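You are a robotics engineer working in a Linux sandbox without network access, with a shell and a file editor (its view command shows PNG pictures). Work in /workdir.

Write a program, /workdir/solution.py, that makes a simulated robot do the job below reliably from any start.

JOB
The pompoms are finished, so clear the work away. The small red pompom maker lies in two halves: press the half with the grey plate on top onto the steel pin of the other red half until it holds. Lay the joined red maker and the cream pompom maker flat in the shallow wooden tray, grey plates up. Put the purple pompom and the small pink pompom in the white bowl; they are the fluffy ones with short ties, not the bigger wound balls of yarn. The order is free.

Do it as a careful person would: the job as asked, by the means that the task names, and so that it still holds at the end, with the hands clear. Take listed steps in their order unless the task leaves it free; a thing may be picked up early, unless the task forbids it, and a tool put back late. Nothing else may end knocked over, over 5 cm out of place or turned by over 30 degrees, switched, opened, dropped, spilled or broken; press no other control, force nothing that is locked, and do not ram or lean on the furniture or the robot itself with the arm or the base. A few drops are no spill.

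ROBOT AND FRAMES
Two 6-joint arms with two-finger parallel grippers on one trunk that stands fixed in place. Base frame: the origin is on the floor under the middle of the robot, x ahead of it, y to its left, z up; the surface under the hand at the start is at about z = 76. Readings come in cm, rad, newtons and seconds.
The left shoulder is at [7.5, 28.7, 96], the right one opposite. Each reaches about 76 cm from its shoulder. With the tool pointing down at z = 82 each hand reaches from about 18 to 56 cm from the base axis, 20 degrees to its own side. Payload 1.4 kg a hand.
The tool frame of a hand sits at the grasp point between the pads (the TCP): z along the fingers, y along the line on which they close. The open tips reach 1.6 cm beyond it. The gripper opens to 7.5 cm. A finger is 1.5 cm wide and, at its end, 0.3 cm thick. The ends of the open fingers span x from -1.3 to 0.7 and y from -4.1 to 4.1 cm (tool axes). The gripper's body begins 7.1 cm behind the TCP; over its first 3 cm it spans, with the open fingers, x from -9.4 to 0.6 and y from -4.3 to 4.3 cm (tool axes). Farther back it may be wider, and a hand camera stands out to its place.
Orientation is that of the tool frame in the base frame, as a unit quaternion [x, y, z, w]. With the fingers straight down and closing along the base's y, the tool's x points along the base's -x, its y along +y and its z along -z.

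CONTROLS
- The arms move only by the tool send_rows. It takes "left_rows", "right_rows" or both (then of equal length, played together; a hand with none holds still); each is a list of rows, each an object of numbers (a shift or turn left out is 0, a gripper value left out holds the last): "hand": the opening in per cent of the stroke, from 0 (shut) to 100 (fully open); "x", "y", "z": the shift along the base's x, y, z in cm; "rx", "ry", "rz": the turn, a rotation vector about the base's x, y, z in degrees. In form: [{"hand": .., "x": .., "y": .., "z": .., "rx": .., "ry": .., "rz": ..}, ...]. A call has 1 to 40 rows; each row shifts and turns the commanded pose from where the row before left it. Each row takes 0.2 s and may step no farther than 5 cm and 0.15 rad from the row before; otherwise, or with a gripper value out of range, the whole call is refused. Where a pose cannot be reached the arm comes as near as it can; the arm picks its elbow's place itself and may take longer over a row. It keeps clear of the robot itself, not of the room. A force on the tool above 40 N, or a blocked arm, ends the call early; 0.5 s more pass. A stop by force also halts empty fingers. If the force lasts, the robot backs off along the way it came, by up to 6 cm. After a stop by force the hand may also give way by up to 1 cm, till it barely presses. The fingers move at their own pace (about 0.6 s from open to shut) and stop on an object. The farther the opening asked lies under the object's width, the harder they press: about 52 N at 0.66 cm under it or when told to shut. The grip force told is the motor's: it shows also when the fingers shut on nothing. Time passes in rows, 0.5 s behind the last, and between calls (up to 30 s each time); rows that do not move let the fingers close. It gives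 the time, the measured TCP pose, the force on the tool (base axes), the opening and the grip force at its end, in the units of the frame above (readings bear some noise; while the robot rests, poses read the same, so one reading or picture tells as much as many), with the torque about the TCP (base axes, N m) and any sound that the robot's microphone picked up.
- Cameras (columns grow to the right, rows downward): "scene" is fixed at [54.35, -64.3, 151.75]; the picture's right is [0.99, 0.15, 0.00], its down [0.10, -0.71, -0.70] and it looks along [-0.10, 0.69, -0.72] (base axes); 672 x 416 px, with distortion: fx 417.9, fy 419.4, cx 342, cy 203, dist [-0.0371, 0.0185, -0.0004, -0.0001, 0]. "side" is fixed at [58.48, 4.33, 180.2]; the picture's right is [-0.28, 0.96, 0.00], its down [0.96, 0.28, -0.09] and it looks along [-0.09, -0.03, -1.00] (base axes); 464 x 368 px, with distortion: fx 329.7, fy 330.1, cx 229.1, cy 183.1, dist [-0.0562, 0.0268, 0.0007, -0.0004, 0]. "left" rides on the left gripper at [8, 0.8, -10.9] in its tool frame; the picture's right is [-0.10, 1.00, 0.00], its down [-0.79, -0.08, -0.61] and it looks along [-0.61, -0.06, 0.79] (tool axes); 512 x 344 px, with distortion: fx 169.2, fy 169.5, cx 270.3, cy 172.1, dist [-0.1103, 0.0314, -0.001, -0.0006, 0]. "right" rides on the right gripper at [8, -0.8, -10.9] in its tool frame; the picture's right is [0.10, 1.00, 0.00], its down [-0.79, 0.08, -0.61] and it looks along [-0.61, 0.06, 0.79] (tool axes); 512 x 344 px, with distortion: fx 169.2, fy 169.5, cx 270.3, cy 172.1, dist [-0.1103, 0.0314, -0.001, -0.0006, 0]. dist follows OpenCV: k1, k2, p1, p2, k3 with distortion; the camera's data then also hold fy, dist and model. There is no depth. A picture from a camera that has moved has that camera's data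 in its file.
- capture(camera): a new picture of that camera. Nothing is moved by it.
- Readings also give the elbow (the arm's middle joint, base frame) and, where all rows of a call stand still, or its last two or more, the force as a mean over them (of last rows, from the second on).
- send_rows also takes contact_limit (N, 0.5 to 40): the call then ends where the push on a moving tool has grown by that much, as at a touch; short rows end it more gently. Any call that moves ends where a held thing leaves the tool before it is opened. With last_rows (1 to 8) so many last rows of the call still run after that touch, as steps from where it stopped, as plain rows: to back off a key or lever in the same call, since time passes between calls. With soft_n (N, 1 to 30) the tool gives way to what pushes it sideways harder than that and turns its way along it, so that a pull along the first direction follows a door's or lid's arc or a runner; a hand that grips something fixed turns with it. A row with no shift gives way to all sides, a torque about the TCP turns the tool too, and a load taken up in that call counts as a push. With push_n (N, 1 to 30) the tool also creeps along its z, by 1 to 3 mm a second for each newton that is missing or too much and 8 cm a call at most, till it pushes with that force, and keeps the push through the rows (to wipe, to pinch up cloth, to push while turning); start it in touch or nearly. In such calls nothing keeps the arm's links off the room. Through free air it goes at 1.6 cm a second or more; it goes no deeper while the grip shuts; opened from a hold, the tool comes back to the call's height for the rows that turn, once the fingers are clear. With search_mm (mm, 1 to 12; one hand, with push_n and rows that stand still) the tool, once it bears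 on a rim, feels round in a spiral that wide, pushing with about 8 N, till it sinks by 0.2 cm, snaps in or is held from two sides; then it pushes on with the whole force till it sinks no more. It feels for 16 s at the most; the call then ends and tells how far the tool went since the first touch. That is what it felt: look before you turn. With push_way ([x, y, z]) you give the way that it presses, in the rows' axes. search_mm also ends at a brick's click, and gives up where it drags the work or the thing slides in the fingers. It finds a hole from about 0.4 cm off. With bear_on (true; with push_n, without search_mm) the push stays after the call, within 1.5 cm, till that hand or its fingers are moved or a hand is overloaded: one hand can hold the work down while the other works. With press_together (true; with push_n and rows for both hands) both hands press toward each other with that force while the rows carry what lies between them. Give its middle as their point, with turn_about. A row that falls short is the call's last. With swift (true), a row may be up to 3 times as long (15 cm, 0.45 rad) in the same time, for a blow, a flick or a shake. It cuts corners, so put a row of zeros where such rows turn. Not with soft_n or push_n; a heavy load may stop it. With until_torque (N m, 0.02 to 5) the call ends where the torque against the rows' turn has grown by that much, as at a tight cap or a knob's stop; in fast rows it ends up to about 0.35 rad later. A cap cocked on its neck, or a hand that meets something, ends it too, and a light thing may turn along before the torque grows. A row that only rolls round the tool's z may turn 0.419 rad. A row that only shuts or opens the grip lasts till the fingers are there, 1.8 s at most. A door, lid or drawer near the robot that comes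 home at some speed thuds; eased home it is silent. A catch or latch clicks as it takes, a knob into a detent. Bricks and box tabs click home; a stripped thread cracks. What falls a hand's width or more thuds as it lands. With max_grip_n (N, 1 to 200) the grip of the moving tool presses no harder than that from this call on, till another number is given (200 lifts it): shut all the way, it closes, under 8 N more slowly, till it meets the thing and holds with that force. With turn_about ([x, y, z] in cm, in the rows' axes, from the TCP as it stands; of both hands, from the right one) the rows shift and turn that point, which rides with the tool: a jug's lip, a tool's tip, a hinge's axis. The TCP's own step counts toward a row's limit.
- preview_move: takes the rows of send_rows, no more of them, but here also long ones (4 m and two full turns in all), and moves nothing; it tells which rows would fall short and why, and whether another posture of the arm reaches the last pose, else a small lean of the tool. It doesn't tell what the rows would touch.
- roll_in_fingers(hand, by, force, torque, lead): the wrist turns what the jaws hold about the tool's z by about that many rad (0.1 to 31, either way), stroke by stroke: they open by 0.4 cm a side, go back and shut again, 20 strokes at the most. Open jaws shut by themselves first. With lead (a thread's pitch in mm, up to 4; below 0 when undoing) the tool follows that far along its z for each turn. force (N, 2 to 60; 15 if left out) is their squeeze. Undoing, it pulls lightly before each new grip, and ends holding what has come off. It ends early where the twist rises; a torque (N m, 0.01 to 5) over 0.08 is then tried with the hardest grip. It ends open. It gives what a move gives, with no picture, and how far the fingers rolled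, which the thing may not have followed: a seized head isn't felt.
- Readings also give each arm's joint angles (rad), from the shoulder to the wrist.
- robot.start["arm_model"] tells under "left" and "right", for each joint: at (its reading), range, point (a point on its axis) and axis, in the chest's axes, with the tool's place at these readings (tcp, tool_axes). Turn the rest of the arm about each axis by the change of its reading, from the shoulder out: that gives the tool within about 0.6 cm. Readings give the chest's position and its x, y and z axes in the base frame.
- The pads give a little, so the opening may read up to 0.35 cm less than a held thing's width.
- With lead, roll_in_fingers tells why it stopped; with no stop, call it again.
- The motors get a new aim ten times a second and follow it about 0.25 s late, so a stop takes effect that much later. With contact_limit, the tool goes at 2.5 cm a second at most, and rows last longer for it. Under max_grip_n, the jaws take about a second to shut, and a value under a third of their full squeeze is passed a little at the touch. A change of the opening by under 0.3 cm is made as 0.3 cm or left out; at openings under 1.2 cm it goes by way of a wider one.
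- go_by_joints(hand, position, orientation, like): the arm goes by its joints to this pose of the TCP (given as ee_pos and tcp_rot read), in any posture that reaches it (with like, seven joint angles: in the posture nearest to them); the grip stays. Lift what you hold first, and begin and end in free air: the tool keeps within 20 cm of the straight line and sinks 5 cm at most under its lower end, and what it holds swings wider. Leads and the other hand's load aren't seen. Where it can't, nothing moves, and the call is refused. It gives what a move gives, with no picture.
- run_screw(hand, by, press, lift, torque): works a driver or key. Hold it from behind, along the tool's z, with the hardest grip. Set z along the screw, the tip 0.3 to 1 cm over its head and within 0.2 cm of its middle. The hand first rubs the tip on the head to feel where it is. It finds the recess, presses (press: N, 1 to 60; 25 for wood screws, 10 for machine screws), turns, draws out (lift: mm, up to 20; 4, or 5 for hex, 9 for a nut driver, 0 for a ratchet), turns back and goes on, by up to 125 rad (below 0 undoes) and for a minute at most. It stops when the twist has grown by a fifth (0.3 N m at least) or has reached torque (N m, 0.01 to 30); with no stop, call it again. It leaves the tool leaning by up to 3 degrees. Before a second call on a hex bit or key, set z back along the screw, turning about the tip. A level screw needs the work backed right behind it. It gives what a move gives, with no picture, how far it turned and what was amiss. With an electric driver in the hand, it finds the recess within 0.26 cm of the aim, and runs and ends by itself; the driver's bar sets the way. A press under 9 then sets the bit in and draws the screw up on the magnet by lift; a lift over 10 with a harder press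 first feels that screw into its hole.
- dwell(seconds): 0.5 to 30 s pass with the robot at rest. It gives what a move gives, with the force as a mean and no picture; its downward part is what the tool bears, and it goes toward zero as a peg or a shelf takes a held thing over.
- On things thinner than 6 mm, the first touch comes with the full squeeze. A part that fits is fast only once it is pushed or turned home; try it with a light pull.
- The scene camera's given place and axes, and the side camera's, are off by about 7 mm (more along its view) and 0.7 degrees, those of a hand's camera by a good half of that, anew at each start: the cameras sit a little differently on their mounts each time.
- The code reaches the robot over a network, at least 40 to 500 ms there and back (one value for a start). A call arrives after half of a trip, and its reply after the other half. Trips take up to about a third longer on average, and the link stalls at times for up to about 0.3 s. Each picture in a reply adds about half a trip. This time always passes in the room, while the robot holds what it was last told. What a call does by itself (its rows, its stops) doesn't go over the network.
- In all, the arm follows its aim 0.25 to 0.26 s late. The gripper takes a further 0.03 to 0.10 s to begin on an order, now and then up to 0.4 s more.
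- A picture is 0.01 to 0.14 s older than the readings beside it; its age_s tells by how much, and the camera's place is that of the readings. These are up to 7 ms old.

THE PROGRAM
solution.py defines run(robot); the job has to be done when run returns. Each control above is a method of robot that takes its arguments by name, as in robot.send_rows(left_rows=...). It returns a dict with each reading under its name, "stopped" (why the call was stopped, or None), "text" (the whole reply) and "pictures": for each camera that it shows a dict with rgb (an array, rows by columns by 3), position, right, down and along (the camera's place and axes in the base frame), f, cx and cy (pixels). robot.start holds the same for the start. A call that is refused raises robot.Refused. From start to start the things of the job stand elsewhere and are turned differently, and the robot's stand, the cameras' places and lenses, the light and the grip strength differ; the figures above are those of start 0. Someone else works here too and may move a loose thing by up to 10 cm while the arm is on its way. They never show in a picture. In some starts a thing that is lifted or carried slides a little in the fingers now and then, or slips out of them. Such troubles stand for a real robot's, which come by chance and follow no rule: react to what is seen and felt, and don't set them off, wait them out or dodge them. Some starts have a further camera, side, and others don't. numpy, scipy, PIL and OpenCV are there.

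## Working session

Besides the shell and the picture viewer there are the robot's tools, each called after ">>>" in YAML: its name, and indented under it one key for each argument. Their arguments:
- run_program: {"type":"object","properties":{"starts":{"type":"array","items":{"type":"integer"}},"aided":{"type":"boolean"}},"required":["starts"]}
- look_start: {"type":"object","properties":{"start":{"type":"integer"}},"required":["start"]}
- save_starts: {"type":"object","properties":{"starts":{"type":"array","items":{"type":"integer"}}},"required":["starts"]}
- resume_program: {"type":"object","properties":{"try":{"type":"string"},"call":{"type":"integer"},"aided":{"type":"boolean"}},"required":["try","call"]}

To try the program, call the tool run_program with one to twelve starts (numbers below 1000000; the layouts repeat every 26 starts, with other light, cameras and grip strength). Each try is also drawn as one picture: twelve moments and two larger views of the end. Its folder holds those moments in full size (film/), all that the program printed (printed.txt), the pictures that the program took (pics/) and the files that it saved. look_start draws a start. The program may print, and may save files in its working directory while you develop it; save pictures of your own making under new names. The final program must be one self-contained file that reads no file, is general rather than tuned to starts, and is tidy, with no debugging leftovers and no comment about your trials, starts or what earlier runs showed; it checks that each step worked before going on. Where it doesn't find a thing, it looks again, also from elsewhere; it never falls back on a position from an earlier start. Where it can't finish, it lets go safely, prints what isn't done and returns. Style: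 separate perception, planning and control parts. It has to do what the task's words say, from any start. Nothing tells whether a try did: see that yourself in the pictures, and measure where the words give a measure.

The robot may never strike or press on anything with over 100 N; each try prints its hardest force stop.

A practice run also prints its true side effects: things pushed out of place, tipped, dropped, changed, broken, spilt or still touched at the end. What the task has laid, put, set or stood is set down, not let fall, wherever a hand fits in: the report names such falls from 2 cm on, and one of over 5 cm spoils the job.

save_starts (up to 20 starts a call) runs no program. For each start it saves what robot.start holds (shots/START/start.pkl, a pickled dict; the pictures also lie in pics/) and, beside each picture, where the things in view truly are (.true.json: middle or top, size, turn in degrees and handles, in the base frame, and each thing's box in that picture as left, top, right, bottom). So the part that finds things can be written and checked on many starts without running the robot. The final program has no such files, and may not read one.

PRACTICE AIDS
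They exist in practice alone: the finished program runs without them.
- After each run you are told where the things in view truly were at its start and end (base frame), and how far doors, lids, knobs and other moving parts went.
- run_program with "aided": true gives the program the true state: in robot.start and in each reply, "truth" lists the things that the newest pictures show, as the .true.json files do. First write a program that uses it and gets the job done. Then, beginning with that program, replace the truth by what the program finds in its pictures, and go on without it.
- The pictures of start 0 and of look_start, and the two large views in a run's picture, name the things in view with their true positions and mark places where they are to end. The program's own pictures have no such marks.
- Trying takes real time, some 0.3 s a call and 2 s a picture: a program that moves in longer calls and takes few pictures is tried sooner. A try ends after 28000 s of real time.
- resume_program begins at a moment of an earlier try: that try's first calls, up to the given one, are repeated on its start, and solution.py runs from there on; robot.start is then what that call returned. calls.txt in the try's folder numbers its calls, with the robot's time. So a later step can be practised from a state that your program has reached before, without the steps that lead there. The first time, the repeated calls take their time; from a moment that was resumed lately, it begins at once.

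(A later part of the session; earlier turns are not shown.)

```bash
cd /workdir && sed -n 262,292p solution.py; sed -n 310,412p solution.py; sed -n 850,998p solution.py; sed -n 1645,1997p solution.py
```

```text
TRAY_OUTER, TRAY_INNER, TRAY_FLOOR, TRAY_HEIGHT = np.array([13.0, 8.5]), np.array([12.4, 7.9]), 0.4, 3.0
BOWL_OUTSIDE = np.array([(3.0, 0.0), (4.6, 1.0), (6.1, 2.7), (7.1, 4.8), (7.5, 6.8)])
BOWL_INSIDE = np.array([(2.7, 0.8), (4.4, 1.5), (5.7, 2.9), (6.7, 4.9), (7.1, 6.8)])
BOWL_RIM = circle(*BOWL_OUTSIDE[-1], count=48)

PIN_HALF = Kind("red half with the pin", "maker", pin_half(), [("red", circle(1.55, 1.5))],
                radius=2.28, height=PIN_TOP, half_length=4.4, grip_height=1.05, grip_depth=0.7)
PLATE_HALF = Kind("red half with the grey plate", "maker", upper_half(RED_SIZE, RED_EDGE, GREY_ON_RED),
                  [("grey", circle(0.6, 1.6))],
                  radius=2.28, height=1.6, half_length=4.4, grip_height=0.6, grip_depth=0.45)
RED_MAKER = Kind("red maker", "maker", whole_maker(RED_SIZE, RED_EDGE, GREY_ON_RED), [("grey", circle(0.6, 3.3))],
                 radius=2.28, height=3.3, half_length=4.4, grip_height=1.6, grip_depth=1.15)
CREAM_MAKER = Kind("cream maker", "maker", whole_maker(CREAM_SIZE, CREAM_EDGE, GREY_ON_CREAM),
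                   [("grey", circle(1.0, 3.3))], radius=3.28, height=3.3, half_length=5.4,
                   grip_height=1.6, grip_depth=1.15, confined=("grey", "orange"), least_score=0.35)
PURPLE_POMPOM = pompom("purple", 3.15, 2.6, PURPLE_EDGE)
PINK_POMPOM = pompom("pink", 2.25, 2.0, PINK_EDGE)
BOWL = Kind("white bowl", "bowl",
            [Piece(lathe(BOWL_OUTSIDE, count=48), 0, WHITE_EDGE), Piece(BOWL_RIM, MARK, WHITE_RIM_EDGE)],
            [("grey", circle(6.0, 6.8))], radius=7.5, height=6.8, least_score=0.55)
TRAY = Kind("wooden tray", "tray", tray_strips(), [("pale", circle(5.0, 1.5))],
            radius=TRAY_OUTER[1], height=TRAY_HEIGHT, half_length=TRAY_OUTER[0], least_score=0.55)
HOMES = {RED_MAKER: TRAY, CREAM_MAKER: TRAY, PURPLE_POMPOM: BOWL, PINK_POMPOM: BOWL}

# The hand, in its tool frame. A finger's sections are (z, least x, thickness); its straight edge lies at FINGER_EDGE.
FULL_OPENING = 7.5
FINGER_EDGE = 0.6
FINGER_SECTIONS = [(1.6, -0.6, 0.22), (0.0, -2.05, 0.5), (-1.0, -2.7, 0.68), (-2.0, -3.4, 1.08), (-4.0, -6.0, 1.93),
                   (-5.5, -9.4, 2.6)]
CAMERA_BOX = np.array([8.7, 0.0, -12.0])


def camera_pose(picture):
    left, _, right = np.linalg.svd(np.array([picture[axis] for axis in ("right", "down", "along")], float).T)
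    return Pose(left @ right, np.array(picture["position"], float))


class View:
    """A picture with its camera. Colours are taken relative to the table's wood, which removes any colour cast."""

    def __init__(self, picture, camera, tool=None, opening=FULL_OPENING, wood=None, tilt_doubt=0.005):
        self.camera, self.tool, self.tilt_doubt = camera, tool, tilt_doubt
        self.lens = np.array([[picture["f"], 0, picture["cx"]], [0, picture.get("fy", picture["f"]), picture["cy"]],
                              [0, 0, 1.0]])
        self.distortion = np.array(picture.get("dist", np.zeros(5)), float)
        self.rgb = picture["rgb"]
        self.size = np.array(self.rgb.shape[1::-1])
        self.free = np.ones(self.rgb.shape[:2], np.uint8)
        if tool is not None:
            for solid in hand_solids(opening):
                cv2.fillConvexPoly(self.free, cv2.convexHull(self.project(tool(solid)).round().astype(np.int32)), 0)
            self.free = cv2.erode(self.free, np.ones((5, 5), np.uint8))
        self.wood = self._wood_colour(wood)
        red, green, blue = cv2.split((self.rgb / self.wood).astype(np.float32))
        brightness = (red + green + blue) / 3
        self.channels = np.dstack([brightness, red - green, blue - green, (green - blue) / (brightness + 0.15)])

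    def level(self, turn):
        """Put the hand's tilt right, once something that lies flat has shown it."""
        self.camera, self.tool = self.camera.turned(turn, self.tool.pos), self.tool.turned(turn)
        self.tilt_doubt = 0.015

    def _wood_colour(self, known):
        """The table's colour in this picture; what the camera has shown of it before keeps other things out."""
        pixels = np.mgrid[2:self.size[0]:5, 2:self.size[1]:5].reshape(2, -1).T
        colours = self.rgb[pixels[:, 1], pixels[:, 0]] + 1.0
        brightness = colours.mean(axis=1)
        hues = colours / brightness[:, None]
        wood = ((self.rays(pixels)[:, 2] < 0) & (self.free[pixels[:, 1], pixels[:, 0]] > 0)
                & (np.abs(self.on_plane(pixels, TABLE_Z)[:, :2] - [55, 0]) < [30, 50]).all(axis=1)
                & (colours[:, 0] > 1.1 * colours[:, 2]) & (colours.max(axis=1) < 245))
        if known is not None:
            wood &= length(hues - known / known.mean()) < 0.07
        if wood.sum() < 50:
            return colours.mean(axis=0) if known is None else known
        return np.median(hues[wood], axis=0) * np.median(brightness[wood])

    def project(self, points):
        local = (np.asarray(points, float) - self.camera.pos) @ self.camera.rot
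        x, y = np.moveaxis(local[..., :2] / np.maximum(local[..., 2:], 1e-3), -1, 0).clip(-4, 4)
        k1, k2, p1, p2, k3 = self.distortion
        r2 = x * x + y * y
        gain = 1 + r2 * (k1 + r2 * (k2 + r2 * k3))
        bent = np.stack([x * gain + 2 * p1 * x * y + p2 * (r2 + 2 * x * x),
                         y * gain + 2 * p2 * x * y + p1 * (r2 + 2 * y * y)], axis=-1)
        return bent * np.diag(self.lens)[:2] + self.lens[:2, 2]

    def rays(self, pixels):
        pixels = np.asarray(pixels, float)
        flat = cv2.undistortPointsIter(pixels.reshape(-1, 1, 2), self.lens, self.distortion, None, None, (3, 30, 1e-9))
        return (np.c_[flat[:, 0], np.ones(len(flat))] @ self.camera.rot.T).reshape(pixels.shape[:-1] + (3,))

    def on_plane(self, pixels, z):
        rays = self.rays(pixels)
        return self.camera.pos + rays * ((z - self.camera.pos[2]) / (rays[..., 2:] - 1e-9))

    def scale(self, point):
        """Pixels to the centimetre at this point."""
        return self.lens[0, 0] / max((point - self.camera.pos) @ self.camera.normal, 1.0)

    def shows(self, pixels):
        inside = ((pixels > 2) & (pixels < self.size - 3)).all(axis=-1)
        index = np.where(inside[..., None], pixels, 0).round().astype(int)
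        return inside & (self.free[index[..., 1], index[..., 0]] > 0)

    def sample(self, pixels):
        grid = np.atleast_3d(pixels if pixels.ndim == 3 else pixels[None]).astype(np.float32)
        values = cv2.remap(self.channels, grid, None, cv2.INTER_CUBIC, borderMode=cv2.BORDER_REPLICATE)
        return values.reshape(pixels.shape[:-1] + (-1,))


def ramp(value, zero, one):
    return np.clip((value - zero) / (one - zero), 0, 1)


def colour_share(channels, colour):
    """How clearly these channel values have the colour, from 0 to 1."""
    brightness = channels[..., 0]
    red, blue = np.moveaxis(channels[..., 1:3] / (np.abs(brightness[..., None]) + 0.15), -1, 0)
    if colour == "red":
        plain = ramp(red, 0.1, 0.3) * ramp(blue, -0.14, -0.06) * ramp(blue - 0.3 * red, 0.12, 0.04)
        glaring = ramp(brightness, 1.0, 1.25) * ramp(red, 0.03, 0.09) * ramp(np.abs(blue - 0.15), 0.11, 0.06)
        return np.maximum(plain, glaring)
    if colour == "pink":
        return ramp(red, 0.15, 0.3) * ramp(blue - 0.3 * red, -0.01, 0.08) * ramp(blue, 0.9, 0.7)
    if colour == "purple":
        return ramp(blue - red, 0.4, 0.7) * ramp(red, -0.12, -0.02)
    if colour == "grey":
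        return ramp(blue - red, 0.05, 0.17) * ramp(red, 0.02, -0.04) * ramp(blue, 0.5, 0.35)
    if colour == "pale":
        return ramp(brightness, 0.6, 0.9) * ramp(np.abs(red), 0.3, 0.2)
    if colour == "orange":
        return ramp(red, 0.15, 0.3) * ramp(blue, 0.0, -0.1)


class Scene:
    """What is known of the things. A hand's close look counts first, and shows how far off the fixed cameras are."""

    def __init__(self, bases):
        self.bases = np.array(bases)
        self.things = [PLATE_HALF, PIN_HALF, CREAM_MAKER, PURPLE_POMPOM, PINK_POMPOM]
        self.joined = False
        self.world = {}
        self.stowed = {}
        self.seen_only_by = {}
        self.camera_errors = defaultdict(lambda: [np.zeros(3)])
        self.doubted = []
        self.bareness = None

    @property
    def loose(self):
        return [kind for kind in self.things if kind not in self.stowed]

    def contents(self, home):
        return [kind for kind in self.stowed if HOMES[kind] is home]

    def place(self, kind, pose):
        """Note a thing's pose; what lies in it goes along."""
        if kind in self.world and kind.half_length:
            pose = Pose.flat(*pose.pos, self.world[kind].yaw + wrap(pose.yaw - self.world[kind].yaw, np.pi))
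        self.world[kind] = pose
        self.world.update({thing: pose @ self.stowed[thing] for thing in self.contents(kind)})

    def merge_halves(self, pose, joined):
        """The halves have become the red maker, though they may as yet only lie on each other."""
        self.joined = joined
        for half in (PLATE_HALF, PIN_HALF):
            self.things.remove(half)
            self.world.pop(half, None)
            self.seen_only_by.pop(half, None)
        self.things.insert(0, RED_MAKER)
        self.world[RED_MAKER] = pose

    def part_halves(self, pose):
        """The red maker has turned out to be the plate half alone."""
        self.things[:1] = [PLATE_HALF, PIN_HALF]
        self.world.pop(RED_MAKER, None)
        self.seen_only_by.pop(RED_MAKER, None)
        self.world[PLATE_HALF] = pose

    def doubt(self, kind):
        self.doubted.append((kind, self.world[kind]))

    def credit(self, kind, pose):
        """How far to believe a sighting: less out of reach, far from the last one, or where a close look failed."""
        if kind.form == "maker" and any(apart(pose, self.world[thing]) < 3 for thing in self.contents(TRAY)):
            return 0.0
        distance = length((pose.pos - self.bases)[:, :2]).min()
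        moved = apart(pose, self.world[kind]) if kind in self.world else 0.0
        doubts = sum(other is kind and apart(pose, place) < 5 for other, place in self.doubted)
        return ramp(distance, 84, 74) * (1.0 if moved < 18 else 0.7) * 0.8 ** doubts

    def camera_error(self, name):
        return np.median(self.camera_errors[name], axis=0)

    def survey(self, pictures):
        """Take in the fixed cameras' pictures, and give the things that they do not show."""
        views = {name: View(picture, camera_pose(picture).shifted(self.camera_error(name)))
                 for name, picture in pictures.items()}
        self.bareness = bareness(views.values())
        missing = []
        for kind in [TRAY, BOWL] + self.loose:
            name, pose = most_likely(views, kind, partial(self.credit, kind), LEAST_SCORE)
            if name is None:
                missing.append(kind)
            elif kind in self.seen_only_by or self.has_moved(kind, pose, 2.0):
                self.place(kind, Pose.flat(*pose.pos[:2], TABLE_Z, pose.yaw))
                self.seen_only_by[kind] = name
        return missing

    def has_moved(self, kind, pose, distance):
        """Whether this pose is not the one that is known. What was last known to be in the air has fallen."""
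        if kind not in self.world or apart(pose, self.world[kind]) > distance or self.world[kind].pos[2] > TABLE_Z + 2:
            return True
        return kind.half_length > 0 and abs(wrap(pose.yaw - self.world[kind].yaw, np.pi)) > 0.2

    def discover(self, view, kind):
        """Look for a thing anywhere in a hand's picture, and tell whether it shows."""
        _, pose = most_likely({"hand": view}, kind, partial(self.credit, kind), kind.least_score)
        if pose is not None:
            self.place(kind, Pose.flat(*pose.pos[:2], TABLE_Z, pose.yaw))
        return pose is not None

    def correct(self, kind, pose):
        """Note a close look's pose, and shift by its news what only the same fixed camera has shown."""
        name = self.seen_only_by.pop(kind, None)
        if name and apart(pose, self.world[kind]) < 7:
            before = self.camera_error(name)
            self.camera_errors[name].append(before + (pose.pos - self.world[kind].pos) * [1, 1, 0])
            for other in [other for other, camera in self.seen_only_by.items() if camera == name]:
                self.place(other, self.world[other].shifted(self.camera_error(name) - before))
        self.place(kind, pose)

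    def sight(self, view, kind, hidden_by=()):
        inside = [hull for thing in self.contents(kind) for hull in cover(view, thing, self.world[thing])]
        return find_near(view, kind, self.world[kind], [*hidden_by, *inside])

    def sight_neighbours(self, view, known, hidden_by):
        """Correct the places of the things round the hand, other than those known, where it has a good view of them."""
        for kind, pose in without(self.world, *known, *self.stowed).items():
            steep = view.camera.pos[2] - TABLE_Z - kind.height > 0.25 * apart(view.camera, pose)
            if steep and apart(pose, view.tool) < 17 + max(kind.radius, kind.half_length):
                wide = kind in self.seen_only_by and kind is not TRAY
                sighting = self.sight(view, kind, hidden_by) if wide else refind(view, kind, pose, hidden_by)
                if sighting and sighting.score > 0.6 and sighting.seen_share > 0.65 and apart(sighting.pose, pose) < 12:
                    self.correct(kind, sighting.pose)

    def seems_home(self, kind):
        if kind not in HOMES:
            return False
        local = self.world[HOMES[kind]].inverse()(self.world[kind].pos)[:2]
        return (np.abs(local) < TRAY_INNER - 2).all() if HOMES[kind] is TRAY else length(local) < BOWL.radius

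    def take_stock(self, view, kind):
        """Note whether the thing lies in its home as it should. The view has just shown that home and is level."""
        home = self.world[HOMES[kind]]
        self.stowed.pop(kind, None)
        self.seen_only_by.pop(kind, None)
        if kind.form == "pompom":
            pose, flat = find_in_bowl(view, kind, home), True
        else:
            sighting = find_near(view, kind, self.world.get(kind, home))
            pose = sighting and sighting.pose
            flat = sighting and length(rotation_vector(sighting.turn)) < 0.14 and pose.pos[2] < home.pos[2] + 1.6
        if pose and is_half_only(kind, pose, home.pos[2] + TRAY_FLOOR):
            self.part_halves(pose.shifted(JOINED_LIFT * UP))
        elif pose:
            self.place(kind, pose)
            if flat and self.seems_home(kind):
                self.stowed[kind] = home.inverse() @ self.world[kind]


# ======================================================================================================== planning
# A world maps each kind of thing to its pose. A hold is the pose of the tool in the frame of the thing it grips.

HOVER = 8.0
DETOUR_COST = 3.0
TRUNK_FRONT, TRUNK_TOP = 16.3, 86.8
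AZIMUTHS = np.radians(np.arange(0, 360, 15))
LOOKOUTS = [np.array([x, y, TABLE_Z]) for y in (-26.0, 0.0, 26.0) for x in (36.0, 56.0)]
< truncated lines 282-306 >
...         if other != side:
                self.arms[other].park(self.world)
        return self.arms.get(side)

    # ---- looking

    def survey(self, needed):
        """Look over the table with the arms out of the way; seek with the hands what is needed and does not show."""
        self.use(None)
        missing = self.scene.survey({name: self.robot.capture(camera=name)["pictures"][name] for name in self.cameras})
        for kind in needed:
            if kind in missing:
                self.seek(kind)

    def visit(self, place):
        side, tool = plan_look(self.reaches, self.world, place)
        arm = self.use(side)
        arm.travel(tool, self.world)
        return arm

    def seek(self, kind):
        """Look for a thing in its home, where it last was, and then all over the table."""
        if kind in HOMES and self.check(kind):
            return
        for place in ([self.world[kind].pos] if kind in self.world else []) + LOOKOUTS:
            if self.scene.discover(self.visit(place).look(), kind):
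                return
        if kind is PIN_HALF:
            self.scene.merge_halves(self.world[PLATE_HALF], joined=False)
            raise Setback("the pin half can only lie under the other one")
        if kind is RED_MAKER:
            self.scene.part_halves(self.world[kind])
        raise Setback(f"the {kind.name} is not to be seen")

    def watch(self, arm):
        """A picture from the hand, in which any load is checked, and the parts of it that the load hides."""
        view, kind = arm.look(), arm.load
        if not kind:
            return view, ()
        if not arm.grips(kind):
            raise Setback(f"the {kind.name} is not in the hand")
        if kind.form == "maker":
            arm.hold = find_hold(view, kind, arm.hold)
        return view, cover(view, kind, arm.load_pose)

    def sight(self, arm, kind):
        """Find the thing from close by, level the hand by it, and correct the places of its neighbours."""
        view, hidden = self.watch(arm)
        sighting = self.scene.sight(view, kind, hidden)
        if sighting is None:
            return None
        if is_half_only(kind, sighting.pose, TABLE_Z):
            self.scene.part_halves(sighting.pose.shifted(JOINED_LIFT * UP))
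            raise Setback("the red halves have come apart")
        self.scene.correct(kind, sighting.pose)
        if kind.form != "pompom":
            view.level(sighting.turn)
            arm.level(sighting.turn)
        self.scene.sight_neighbours(view, (kind, arm.load), hidden)
        return view

    def inspect(self, arm, kind):
        """The view in which the hand has found the thing; if need be, from a step back."""
        view, spot = self.sight(arm, kind), arm.pose
        if view is None:
            arm.travel(spot.shifted(3.0 * UP - 7.0 * arm.forward), self.world)
            view = self.sight(arm, kind)
            if view is None:
                self.scene.doubt(kind)
                raise Setback(f"the {kind.name} is not where it was seen")
            arm.travel(spot, self.world)
        return view

    def check(self, *kinds):
        """Look down into the home of these things, and tell whether they all lie there as they should."""
        home = HOMES[kinds[0]]
        view = self.inspect(self.visit(self.world[home].pos), home)
        for kind in kinds:
            self.scene.take_stock(view, kind)
        if any(kind not in self.scene.things for kind in kinds):
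            raise Setback("the red halves have come apart")
        return all(kind in self.scene.stowed for kind in kinds)

    # ---- taking and putting

    def hover_over(self, errand):
        """Bring a hand over the thing, planning anew after each close look till it is where the plan wants it."""
        kind, arm = errand.kind, None
        for _ in range(5):
            transfer = errand.plan(self.reaches, self.world, self.shunned, arm and arm.pose.shifted(-HOVER * UP))
            if transfer.side is None:
                break
            self.grasp = self.world[kind] @ transfer.hold
            hover = self.grasp.shifted(HOVER * UP)
            if arm is self.arms[transfer.side] and is_near(arm.pose, hover):
                return arm, transfer.hold
            arm = self.use(transfer.side)
            arm.open()
            arm.travel(hover, self.world)
            self.inspect(arm, kind)
        raise Setback(f"there is no good way to take the {kind.name}")

    def close_in(self, errand):
        """Bring an open hand close over the thing, and give the arm and the pose to which it has to sink."""
        kind = errand.kind
        arm, hold = self.hover_over(errand)
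        for _ in range(3):
            expected = self.world[kind]
            arm.approach((expected @ hold).shifted((2 * kind.grip_height + 0.5) * UP), leeway=0.5)
            self.inspect(arm, kind)
            if apart(self.world[kind], expected) > 1.8 or abs(wrap(self.world[kind].yaw - expected.yaw)) > 0.3:
                raise Setback(f"the {kind.name} has moved")
            if apart(self.world[kind], expected) < 0.3:
                break
        grasp = self.world[kind] @ hold
        arm.approach(grasp.shifted((arm.pose.pos[2] - grasp.pos[2]) * UP), tolerance=0.2)
        return arm, grasp

    def take(self, errand):
        kind = errand.kind
        arm, grasp = self.close_in(errand)
        if arm.lower(grasp):
            arm.relax()
        arm.shut(MAKER_GRIP if kind.form == "maker" else POMPOM_GRIP)
        if not arm.grips(kind):
            raise Setback(f"the fingers have missed the {kind.name}")
        arm.load, arm.hold = kind, self.world[kind].inverse() @ arm.pose
        arm.rise(2.3)
        self.watch(arm)
        return arm

    def carry(self, arm, errand):
        """Bring the load over its berth, planning anew after each close look, and give the placement."""
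        for visit in range(5):
            berths = errand.berths(self.world)
            placement = plan_placement(arm.reach, self.world, arm.load, arm.hold, berths, arm.pose if visit else None)
            if placement.tool is None:
                break
            top = self.world[berths.host](berths.host.height * UP)[2] if berths.host else TABLE_Z
            hover = placement.tool.shifted((top + 1.8 - placement.berth.pos[2]) * UP)
            if berths.host is PIN_HALF:
                hover = hover.shifted(3.5 * np.cross(hover.rot[:, 1], UP))
            if visit and is_near(arm.pose, hover):
                return placement
            arm.travel(hover, self.world)
            if berths.host:
                self.inspect(arm, berths.host)
            else:
                self.watch(arm)
        raise Setback(f"there is no good way to put the {arm.load.name} down")

    def let_go(self, arm):
        kind, pose = arm.load, arm.load_pose
        self.scene.place(kind, Pose.flat(*(pose(kind.middle) - kind.middle), pose.yaw))
        arm.relax()
        arm.open(loose_opening(kind))
        arm.rise(HOVER)
        arm.open()

    def put(self, arm, errand):
        """Set the load down in its berth. A maker is lowered till it is borne, and not left on anything higher."""
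        for _ in range(3):
            berth = self.carry(arm, errand)
            tool, hold = berth.tool, arm.hold
            above = tool.shifted((arm.pose.pos[2] - tool.pos[2]) * UP)
            arm.approach(above, tolerance=0.35)
            arm.lower(tool.shifted(1.5 * UP), step=0.8)
            if errand.kind.form == "maker":
                self.watch(arm)
                tool = tool @ hold.inverse() @ arm.hold
            arm.lower(tool.shifted(-1.5 * (errand.kind.form == "maker") * UP))
            if errand.taker or arm.pose.pos[2] < tool.pos[2] + (1.2 if errand.kind.form == "maker" else 2.5):
                return self.let_go(arm)
            arm.rise(above.pos[2] - arm.pose.pos[2])
        raise Setback(f"something is in the way of the {errand.kind.name}")

    # ---- joining

    def measure_join(self, arm, aim=(0.0, 0.0)):
        """How far the held half is off its aim, which is given from the pin of the half beneath it."""
        match = find_beneath(self.watch(arm)[0], self.world[PIN_HALF], arm.load_pose)
        if match.score < 0.3:
            raise Setback("the pin half does not show under the hand")
        self.world[PIN_HALF] = Pose.flat(*match.pose.pos, match.pose.yaw)
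        return apart(self.world[PIN_HALF] @ Pose.flat(*aim, 0), arm.load_pose)

    def over_pin(self, arm, aim, height):
        """The tool pose that has the held half in line with the pin half, so high above it."""
        pin = self.world[PIN_HALF]
        yaw = np.pi * round(wrap(arm.load_pose.yaw - pin.yaw) / np.pi)
        return pin @ Pose.flat(*aim, height, yaw) @ arm.hold

    def thread(self, arm):
        """Lower the held half on to the pin till that has gone in. Where it stays on the tip or beside it, aim anew."""
        arm.approach(self.over_pin(arm, PIN_AIMS[0], PIN_TOP + 1.7), tolerance=0.2, leeway=0.5)
        for aim in PIN_AIMS:
            arm.lower(self.over_pin(arm, aim, PIN_TOP + 0.5))
            arm.approach(self.over_pin(arm, aim, PIN_TOP + 0.5), tolerance=0.2, leeway=0.3)
            for _ in range(5):
                if self.measure_join(arm, aim) < 0.12:
                    break
                arm.approach(self.over_pin(arm, aim, PIN_TOP + 0.5), tolerance=0.08, leeway=0.3)
            arm.lower(self.over_pin(arm, aim, 0.0), step=0.2)
            lift = arm.load_pose.pos[2] - self.world[PIN_HALF].pos[2]
            if lift < JOINED_LIFT + 0.25 and self.measure_join(arm) < 0.45:
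                return
            arm.rise(PIN_TOP + 0.7 - lift)
        raise Setback("the pin does not go in")

    def join(self, arm, errand):
        """Press the held half on to the pin, and lift both if they snap together. Else leave them, to be pressed."""
        self.carry(arm, errand)
        arm.heard_snap = False
        self.thread(arm)
        arm.press_down(PRESS)
        pin = self.world[PIN_HALF]
        arm.load, arm.hold = RED_MAKER, Pose.flat(0, 0, JOINED_LIFT) @ arm.hold
        self.scene.merge_halves(pin, joined=arm.heard_snap)
        if not self.scene.joined:
            self.let_go(arm)
            raise Setback("the halves have not snapped together")
        arm.rise(2.5)
        arm.approach(arm.pose.shifted(3.5 * arm.forward), tolerance=0.5, leeway=0.6)
        if is_left_behind(self.watch(arm)[0], pin, arm.load_pose):
            arm.load, arm.hold = PLATE_HALF, Pose.flat(0, 0, -JOINED_LIFT) @ arm.hold
            self.scene.part_halves(arm.load_pose)
            self.scene.place(PIN_HALF, pin)
            raise Setback("the halves do not hold together")

    def press_home(self):
        """Press on the upper half's plate with the shut fingertips. If twice nothing snaps, it was home already."""
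        arm, touch = self.close_in(Press())
        arm.shut(MAKER_GRIP)
        arm.heard_snap = False
        if not arm.lower(touch.shifted(-1.2 * UP)):
            raise Setback("the fingertips have missed the plate")
        arm.press_down(PRESS)
        self.attempts[Press] += 1
        self.scene.joined = arm.heard_snap or self.attempts[Press] > 1
        arm.rise(HOVER)
        arm.open()

    # ---- the whole

    def choose(self, kind):
        """The next errand for this thing. Where there seems to be none, look closely and think again."""
        for _ in range(2):
            errand = choose_errand(self.reaches, self.world, kind, self.scene.bareness, self.shunned)
            if errand:
                return errand
            self.inspect(self.visit(self.world[kind].pos), kind)
        raise Setback(f"the {kind.name} is out of reach")

    def advance(self, kind):
        """Take one thing a step on: to its goal, or to where that can be reached from."""
        self.survey([TRAY, PLATE_HALF, PIN_HALF] if kind is PLATE_HALF else [HOMES[kind], kind])
        if kind is RED_MAKER and not self.scene.joined:
            return self.press_home()
        if kind in self.scene.stowed or self.scene.seems_home(kind) and self.check(kind):
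            return
        errand = self.choose(kind)
        arm = self.take(errand)
        if errand.kind is PLATE_HALF and not errand.taker:
            self.join(arm, errand)
            errand = choose_onward(self.reaches, arm.side, self.world, RED_MAKER, arm.hold, self.scene.bareness)
        self.put(arm, errand)
        if not errand.taker and not self.check(errand.kind):
            raise Setback(f"the {errand.kind.name} does not lie in the {HOMES[errand.kind].name}")

    def recover(self, arm):
        """Set down what the hand still holds, and lift it clear."""
        with suppress(Setback):
            if arm.load:
                self.watch(arm)
                self.put(arm, Errand(arm.load, arm.reach, self.scene.bareness))
        with suppress(Setback):
            if arm.load and arm.opening > EMPTY_OPENING:
                arm.lower(arm.pose.shifted((TABLE_Z - 1.0 - arm.load_pose.pos[2]) * UP), step=0.6)
            if arm.load:
                self.let_go(arm)
        with suppress(Setback):
            arm.relax()
            if arm.pose.pos[2] < TABLE_Z + HOVER:
                arm.open(min(FULL_OPENING, arm.opening + 2.0))
                arm.rise(HOVER)
            arm.open()

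    def attempt(self, step, *arguments):
        """Run a step. After a setback, free the hands and shun the grasp that led to it."""
        self.grasp = None
        try:
            step(*arguments)
        except Setback as setback:
            print(f"Looking again: {setback}.")
            self.shunned += [self.grasp] if self.grasp else []
            for arm in self.arms.values():
                self.recover(arm)

    def review(self):
        """Look whether all that was put away still lies there."""
        self.survey([])
        for home in (TRAY, BOWL):
            if self.scene.contents(home):
                self.check(*self.scene.contents(home))

    def open_tasks(self):
        return [kind for kind in self.scene.loose if kind is not PIN_HALF and self.attempts[kind] < MOST_ATTEMPTS]

    def work(self):
        while self.open_tasks():
            kind = self.open_tasks()[0]
            self.attempts[kind] += 1
            self.attempt(self.advance, kind)
            if not self.open_tasks():
                self.attempt(self.review)
        self.attempt(self.use, None)

    def report(self):
        for kind in self.scene.loose:
            if kind is PLATE_HALF:
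                print("Not done: the red halves are not joined and not in the tray.")
            elif kind in HOMES:
                print(f"Not done: the {kind.name} is not in the {HOMES[kind].name}.")
        if not self.scene.loose:
            print("Done: both makers lie in the tray and both pompoms in the bowl.")


def run(robot):
    job = Job(robot)
    job.work()
    job.report()
```

```bash
cd /workdir && cat dev/t55.py; echo ----; cat dev/util.py | head -80; echo ----; cat runs/032_start282870/pics/303_right.json; echo; ls runs/032_start282870; sed -n 290,365p runs/032_start282870/calls.txt | cut -c1-200; sed -n 1460,1646p solution.py
```

```text
"""old against new find_near on the tray, with the expected pose set off"""
from t52 import *
import oldlib
R=pickle.load(open('/tmp/trayfits.pkl','rb'))
def evidence(r): return sum(n*h*h for n,h in r[4][:2])*r[1]**3
def one(n):
    e=E[n]; v,exp,hid=setup(e); t=max(R[n][2],key=evidence); true=refind(v,TRAY,exp@Pose.flat(t[0],0,0),hid).pose
    rng=np.random.default_rng(n); out=[]
    for spread in (1.2,2.5):
        guess=Pose.flat(*(true.pos+np.r_[rng.normal(0,spread,2),rng.normal(0,0.3)]),true.yaw+rng.normal(0,0.06))
        row=[]
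        for m,kind in ((oldlib,oldlib.TRAY),(lib,TRAY)):
            s=m.find_near(v,kind,guess,hid); row.append(np.nan if s is None else apart(s.pose,true))
        out.append(row)
    return n,out
if __name__=='__main__':
    use=[n for n,e in enumerate(E) if e['name'][:3]>='023' and Pose(*e['tool']).pos[2]>81.6 and (e['load'] or n%3==0)]
    with Pool(2) as p: res=p.map(one,use,chunksize=2)
    a=np.array([o for _,o in res]).reshape(-1,2); print(len(use),'pictures',len(a),'fits')
    for k,name in enumerate(('old','new')): print(name,'none',np.isnan(a[:,k]).sum(),'off>1',(a[:,k]>1).sum(),'off>2',(a[:,k]>2).sum())
    for n,o in res:
        if not (np.array(o)<1).all(): print(n,E[n]['name'],E[n]['load'],np.round(o,1).tolist())
----
import sys,pickle; sys.path.insert(0,'/workdir/dev'); sys.path.insert(0,'/workdir')
from lib import *; from mont import mont
cv2.setNumThreads(1); np.set_printoptions(precision=2,suppress=True,linewidth=170)
def toolof(r,side): return Pose(Rotation.from_quat(r[side+'_tcp_rot']).as_matrix(),np.array(r[side+'_ee_pos']))
def overlay(v,items,n=480,pad=12,gamma=0.75):
    uv=np.vstack([trace(v,pieces,pose).pixels for pieces,pose,_ in items]); c=(uv.min(0)+uv.max(0))/2; Z=n/(np.ptp(uv,axis=0).max()+pad)
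    A=np.array([[Z,0,n/2-Z*c[0]],[0,Z,n/2-Z*c[1]]]); im=cv2.warpAffine(v.rgb[...,::-1].copy(),A,(n,n),flags=cv2.INTER_CUBIC)
    im=(255*(im/255.)**gamma).astype(np.uint8)
    for k,(pieces,pose,hid) in enumerate(items):
        o=trace(v,pieces,pose,hid)
        for a in o.pixels: cv2.circle(im,tuple(np.round(A@np.r_[a,1]).astype(int)),1,[(0,255,0),(255,255,0),(0,255,255)][k%3],-1)
    return im
----
{"position": [44.47, 7.18, 83.8], "right": [-0.7428, 0.6609, -0.1075], "down": [-0.0887, 0.0619, 0.9942], "along": [0.6637, 0.7479, 0.0127], "f": 169.2, "cx": 270.3, "cy": 172.1, "fy": 169.5, "dist": [-0.1103, 0.0314, -0.001, -0.0006, 0], "model": "radial", "age_s": 0.034}
calls.txt
film
film.png
pics
printed.txt
solution.py
290 425.0 s send_rows
291 425.8 s send_rows
292 426.6 s send_rows
293 427.4 s send_rows
294 428.2 s send_rows
295 428.9 s send_rows
296 429.7 s send_rows
297 430.6 s send_rows
298 431.4 s send_rows
299 432.2 s send_rows
300 432.9 s send_rows
301 433.9 s send_rows
302 435.1 s send_rows
303 440.9 s send_rows
304 441.7 s send_rows
305 442.7 s send_rows
306 444.9 s send_rows
307 445.7 s send_rows
308 446.5 s send_rows
309 447.7 s send_rows
310 448.5 s send_rows
311 457.2 s send_rows
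312 462.9 s send_rows
313 463.0 s capture
314 463.2 s capture
315 483.8 s send_rows
316 488.7 s send_rows
317 488.8 s capture
318 491.0 s send_rows
319 491.7 s send_rows
320 492.0 s capture
321 492.9 s send_rows
322 493.7 s send_rows
323 494.6 s send_rows
324 494.6 s capture
325 495.5 s send_rows
326 496.3 s send_rows
327 497.1 s send_rows
328 497.9 s send_rows
329 498.6 s send_rows
330 499.5 s send_rows
331 500.3 s send_rows
332 501.1 s send_rows
333 501.9 s send_rows
334 502.6 s send_rows
335 503.4 s send_rows
336 504.2 s send_rows
337 505.0 s send_rows
338 505.8 s send_rows
339 506.6 s send_rows
340 507.3 s send_rows
341 512.9 s send_rows
342 514.1 s send_rows
343 514.9 s send_rows
344 515.0 s capture
345 523.5 s send_rows
346 523.5 s capture
347 525.3 s send_rows
348 526.1 s send_rows
349 526.9 s send_rows
350 527.7 s send_rows
351 528.5 s send_rows
352 529.2 s send_rows
353 530.0 s send_rows
354 530.8 s send_rows
355 531.6 s send_rows
356 532.4 s send_rows
357 533.2 s send_rows
358 534.0 s send_rows
359 534.8 s send_rows
360 535.6 s send_rows
361 536.5 s send_rows
362 537.5 s send_rows
363 539.7 s send_rows
364 540.7 s send_rows
365 544.3 s send_rows
    return dict(zip(("x", "y", "z", "rx", "ry", "rz"), step.tolist()))


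class Arm:
    """One arm. Its joints are soft, so it is steered by its readings; its camera shows how far these are tilted.

    The aim is the commanded pose as the robot has it. Pose and command are turned by the skew that the camera shows.
    """

    def __init__(self, robot, side):
        self.robot, self.side = robot, side
        self.reach = Reach(robot.start, side)
        self.reading = robot.start
        self.skew = np.eye(3)
        self.aim = self.pose
        picture = robot.start["pictures"].get(side) or self.picture()
        self.mount = find_mount(picture, self.pose, self.opening)
        self.wood = View(picture, self.pose @ self.mount, self.pose, self.opening).wood
        self.rest = self.reach.pose(24.0, 0.75 * np.sign(self.reach.base[1]), TABLE_Z + 22, 0.3)
        self.load, self.hold = None, None
        self.heard_snap = False

    @property
    def pose(self):
        rot = Rotation.from_quat(self.reading[f"{self.side}_tcp_rot"]).as_matrix()
        return Pose(self.skew @ rot, np.array(self.reading[f"{self.side}_ee_pos"], float))

    @property
    def command(self):
        return self.aim.turned(self.skew)

    @property
    def lag(self):
        return self.pose.pos - self.aim.pos

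    @property
    def push(self):
        """How hard the hand presses down, as the lag that this would take at middle reach."""
        return (self.lag[2] - 0.6 * self.reach.sag(self.pose.pos)) * self.reach.stiffness(self.pose.pos)

    @property
    def opening(self):
        return self.reading[f"{self.side}_grip_width"]

    @property
    def force(self):
        return np.array(self.reading[f"{self.side}_contact_force"], float)

    @property
    def load_pose(self):
        return self.pose @ self.hold.inverse()

    @property
    def forward(self):
        """The level direction in which the camera looks."""
        return np.cross(self.pose.rot[:, 1], UP)

    def grips(self, kind):
        """Whether the shut fingers stand as far apart as this thing keeps them."""
        return abs(self.opening - 2 * kind.radius) < 0.6 if kind.form == "maker" else self.opening > EMPTY_OPENING

    def picture(self):
        return self.robot.capture(camera=self.side)["pictures"][self.side]

    def look(self):
        """A picture from the hand. Past the plate half too little shows to tell the tilt better than it is known."""
        doubt = 0.01 if self.load is PLATE_HALF else 0.025 if self.reach.skews else 0.05
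        return View(self.picture(), self.pose @ self.mount, self.pose, self.opening, self.wood, doubt)

    def level(self, turn):
        """Take the tool to be turned so much from where it was thought to be."""
        self.skew = turn @ self.skew
        self.reach.skews.append(self.reach.level_axes(self.pose.pos) @ rotation_vector(self.skew))

    def send(self, rows, **options):
        try:
            self.reading = self.robot.send_rows(**{f"{self.side}_rows": rows}, **options)
        except self.robot.Refused as refusal:
            raise Setback(f"a move of the {self.side} arm was refused: {refusal}") from refusal
        self.heard_snap |= "snap" in self.reading["text"]
        if self.reading["stopped"]:
            self.aim = self.pose.turned(self.skew.T)
            raise Setback(f"the {self.side} arm was stopped: {self.reading['stopped']}")
        if "out of reach" in self.reading["text"]:
            self.aim_anew()
            raise OutOfReach(f"the {self.side} arm has fallen short")

    def aim_anew(self):
        """After a call has ended early, the commanded pose may not be known. Set it to where the hand is."""
        self.aim = self.pose.turned(self.skew.T)
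        position, orientation, joints = (self.reading[f"{self.side}_{name}"]
                                         for name in ("ee_pos", "tcp_rot", "joint angles"))
        with suppress(self.robot.Refused):
            self.reading = self.robot.go_by_joints(hand=self.side, position=position, orientation=orientation,
                                                   like=joints)

    def follow(self, poses, stride):
        aims = [self.aim]
        for pose in poses:
            aims += steps_between(aims[-1], self.reach.confine(pose.turned(self.skew.T)), stride)
        for first in range(0, len(aims) - 1, 40):
            part = aims[first:first + 41]
            self.send([row_between(*pair) for pair in zip(part, part[1:])])
            self.aim = part[-1]

    def nudge(self, shift, turn=(0.0, 0.0, 0.0)):
        self.follow([self.command.turned(rotation(turn)).shifted(shift)], stride=1.2)

    def relax(self):
        """Bring the command to where the hand is, so that it no longer presses on anything."""
        self.follow([self.pose], stride=1.2)

    def miss(self, target):
        return target.pos - self.pose.pos, rotation_vector(target.rot @ self.pose.rot.T)

    def approach(self, target, tolerance=0.25, leeway=0.35):
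        """Go to a pose close by in short steps, till the readings agree with it; in height, within the leeway."""
        for _ in range(9 + int(length(target.pos - self.pose.pos))):
            shift, turn = self.miss(target)
            shift[2] *= abs(shift[2]) > leeway
            if length(shift) < tolerance and length(turn) < 0.02:
                break
            self.nudge(shift * min(0.85, 2.0 / length(shift)), 0.8 * turn)
            if self.push > 2.3 or self.lag[2] < -4.5 or length(self.lag[:2]) > 3.0:
                self.relax()
                raise Setback(f"the {self.side} arm does not follow")

    def rise(self, height):
        goal = self.pose.pos[2] + height
        for _ in range(3):
            if self.pose.pos[2] < goal - 0.3 and self.lag[2] > -3.0:
                self.nudge((goal - self.pose.pos[2] + max(self.lag[2] + 0.6, 0.0)) * UP)

    def lower(self, target, step=0.3):
        """Sink to the target in short steps that hold the course; tell whether something bore the hand before that."""
        for _ in range(20 + int(2 * length(target.pos - self.pose.pos) / step)):
            shift, turn = self.miss(target)
            if shift[2] > -0.05:
                return False
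            if self.push > 1.6:
                break
            steering = 0.5 * (self.push < 0.9)
            down = np.clip(-shift[2], 0.15, step) + 0.4 * max(-self.lag[2], 0.0)
            self.nudge(np.r_[steering * shift[:2].clip(-0.4, 0.4), -down], steering * turn)
        return True

    def press_down(self, most):
        """Press harder step by step, on the spot, till something snaps or slides or the force is reached; ease off."""
        spot = self.pose
        with suppress(Setback):
            while not self.heard_snap and length(self.force) < most and self.push < 12:
                shift, turn = self.miss(spot)
                if length(shift[:2]) > 0.7 or shift[2] > 1.8:
                    break
                self.nudge(np.r_[0.7 * shift[:2], -0.5 / self.reach.stiffness(spot.pos)], 0.7 * turn)
        self.relax()

    def travel(self, goal, world):
        """Swing over to the goal, clear of all things but no higher than that takes, and let the arm settle."""
        self.skew = self.reach.skew(goal.pos)
        points = hand_points(self.opening)
        if self.load:
            points = np.vstack([points, self.hold.inverse()(body_points(self.load))])
        route = plan_route(self.reach, self.pose, goal, points, without(world, self.load), 2.3 if self.load else 4.0)
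        self.follow(route + 5 * route[-1:], stride=2.2)

    def park(self, world):
        if apart(self.pose, self.rest) > 4:
            self.travel(self.rest, world)
            shift, turn = self.miss(self.command)
            if length(shift) > 1.0 or length(turn) > 0.04:
                self.aim_anew()

    def open(self, width=FULL_OPENING):
        self.load, self.hold = None, None
        if self.opening < width - 0.2:
            self.send([{"hand": 100 * width / FULL_OPENING}], max_grip_n=200)

    def shut(self, force):
        self.send([{"hand": 0}, {"x": 0.0}, {"x": 0.0}], max_grip_n=force)


# ========================================================================================================= the job

MAKER_GRIP, POMPOM_GRIP, PRESS = 60.0, 8.0, 34.0
MOST_ATTEMPTS = 9
PIN_AIMS = [(0.0, 0.0), (0.0, 0.0), (0.2, 0.0), (-0.2, 0.0), (0.0, 0.2), (0.0, -0.2)]
```

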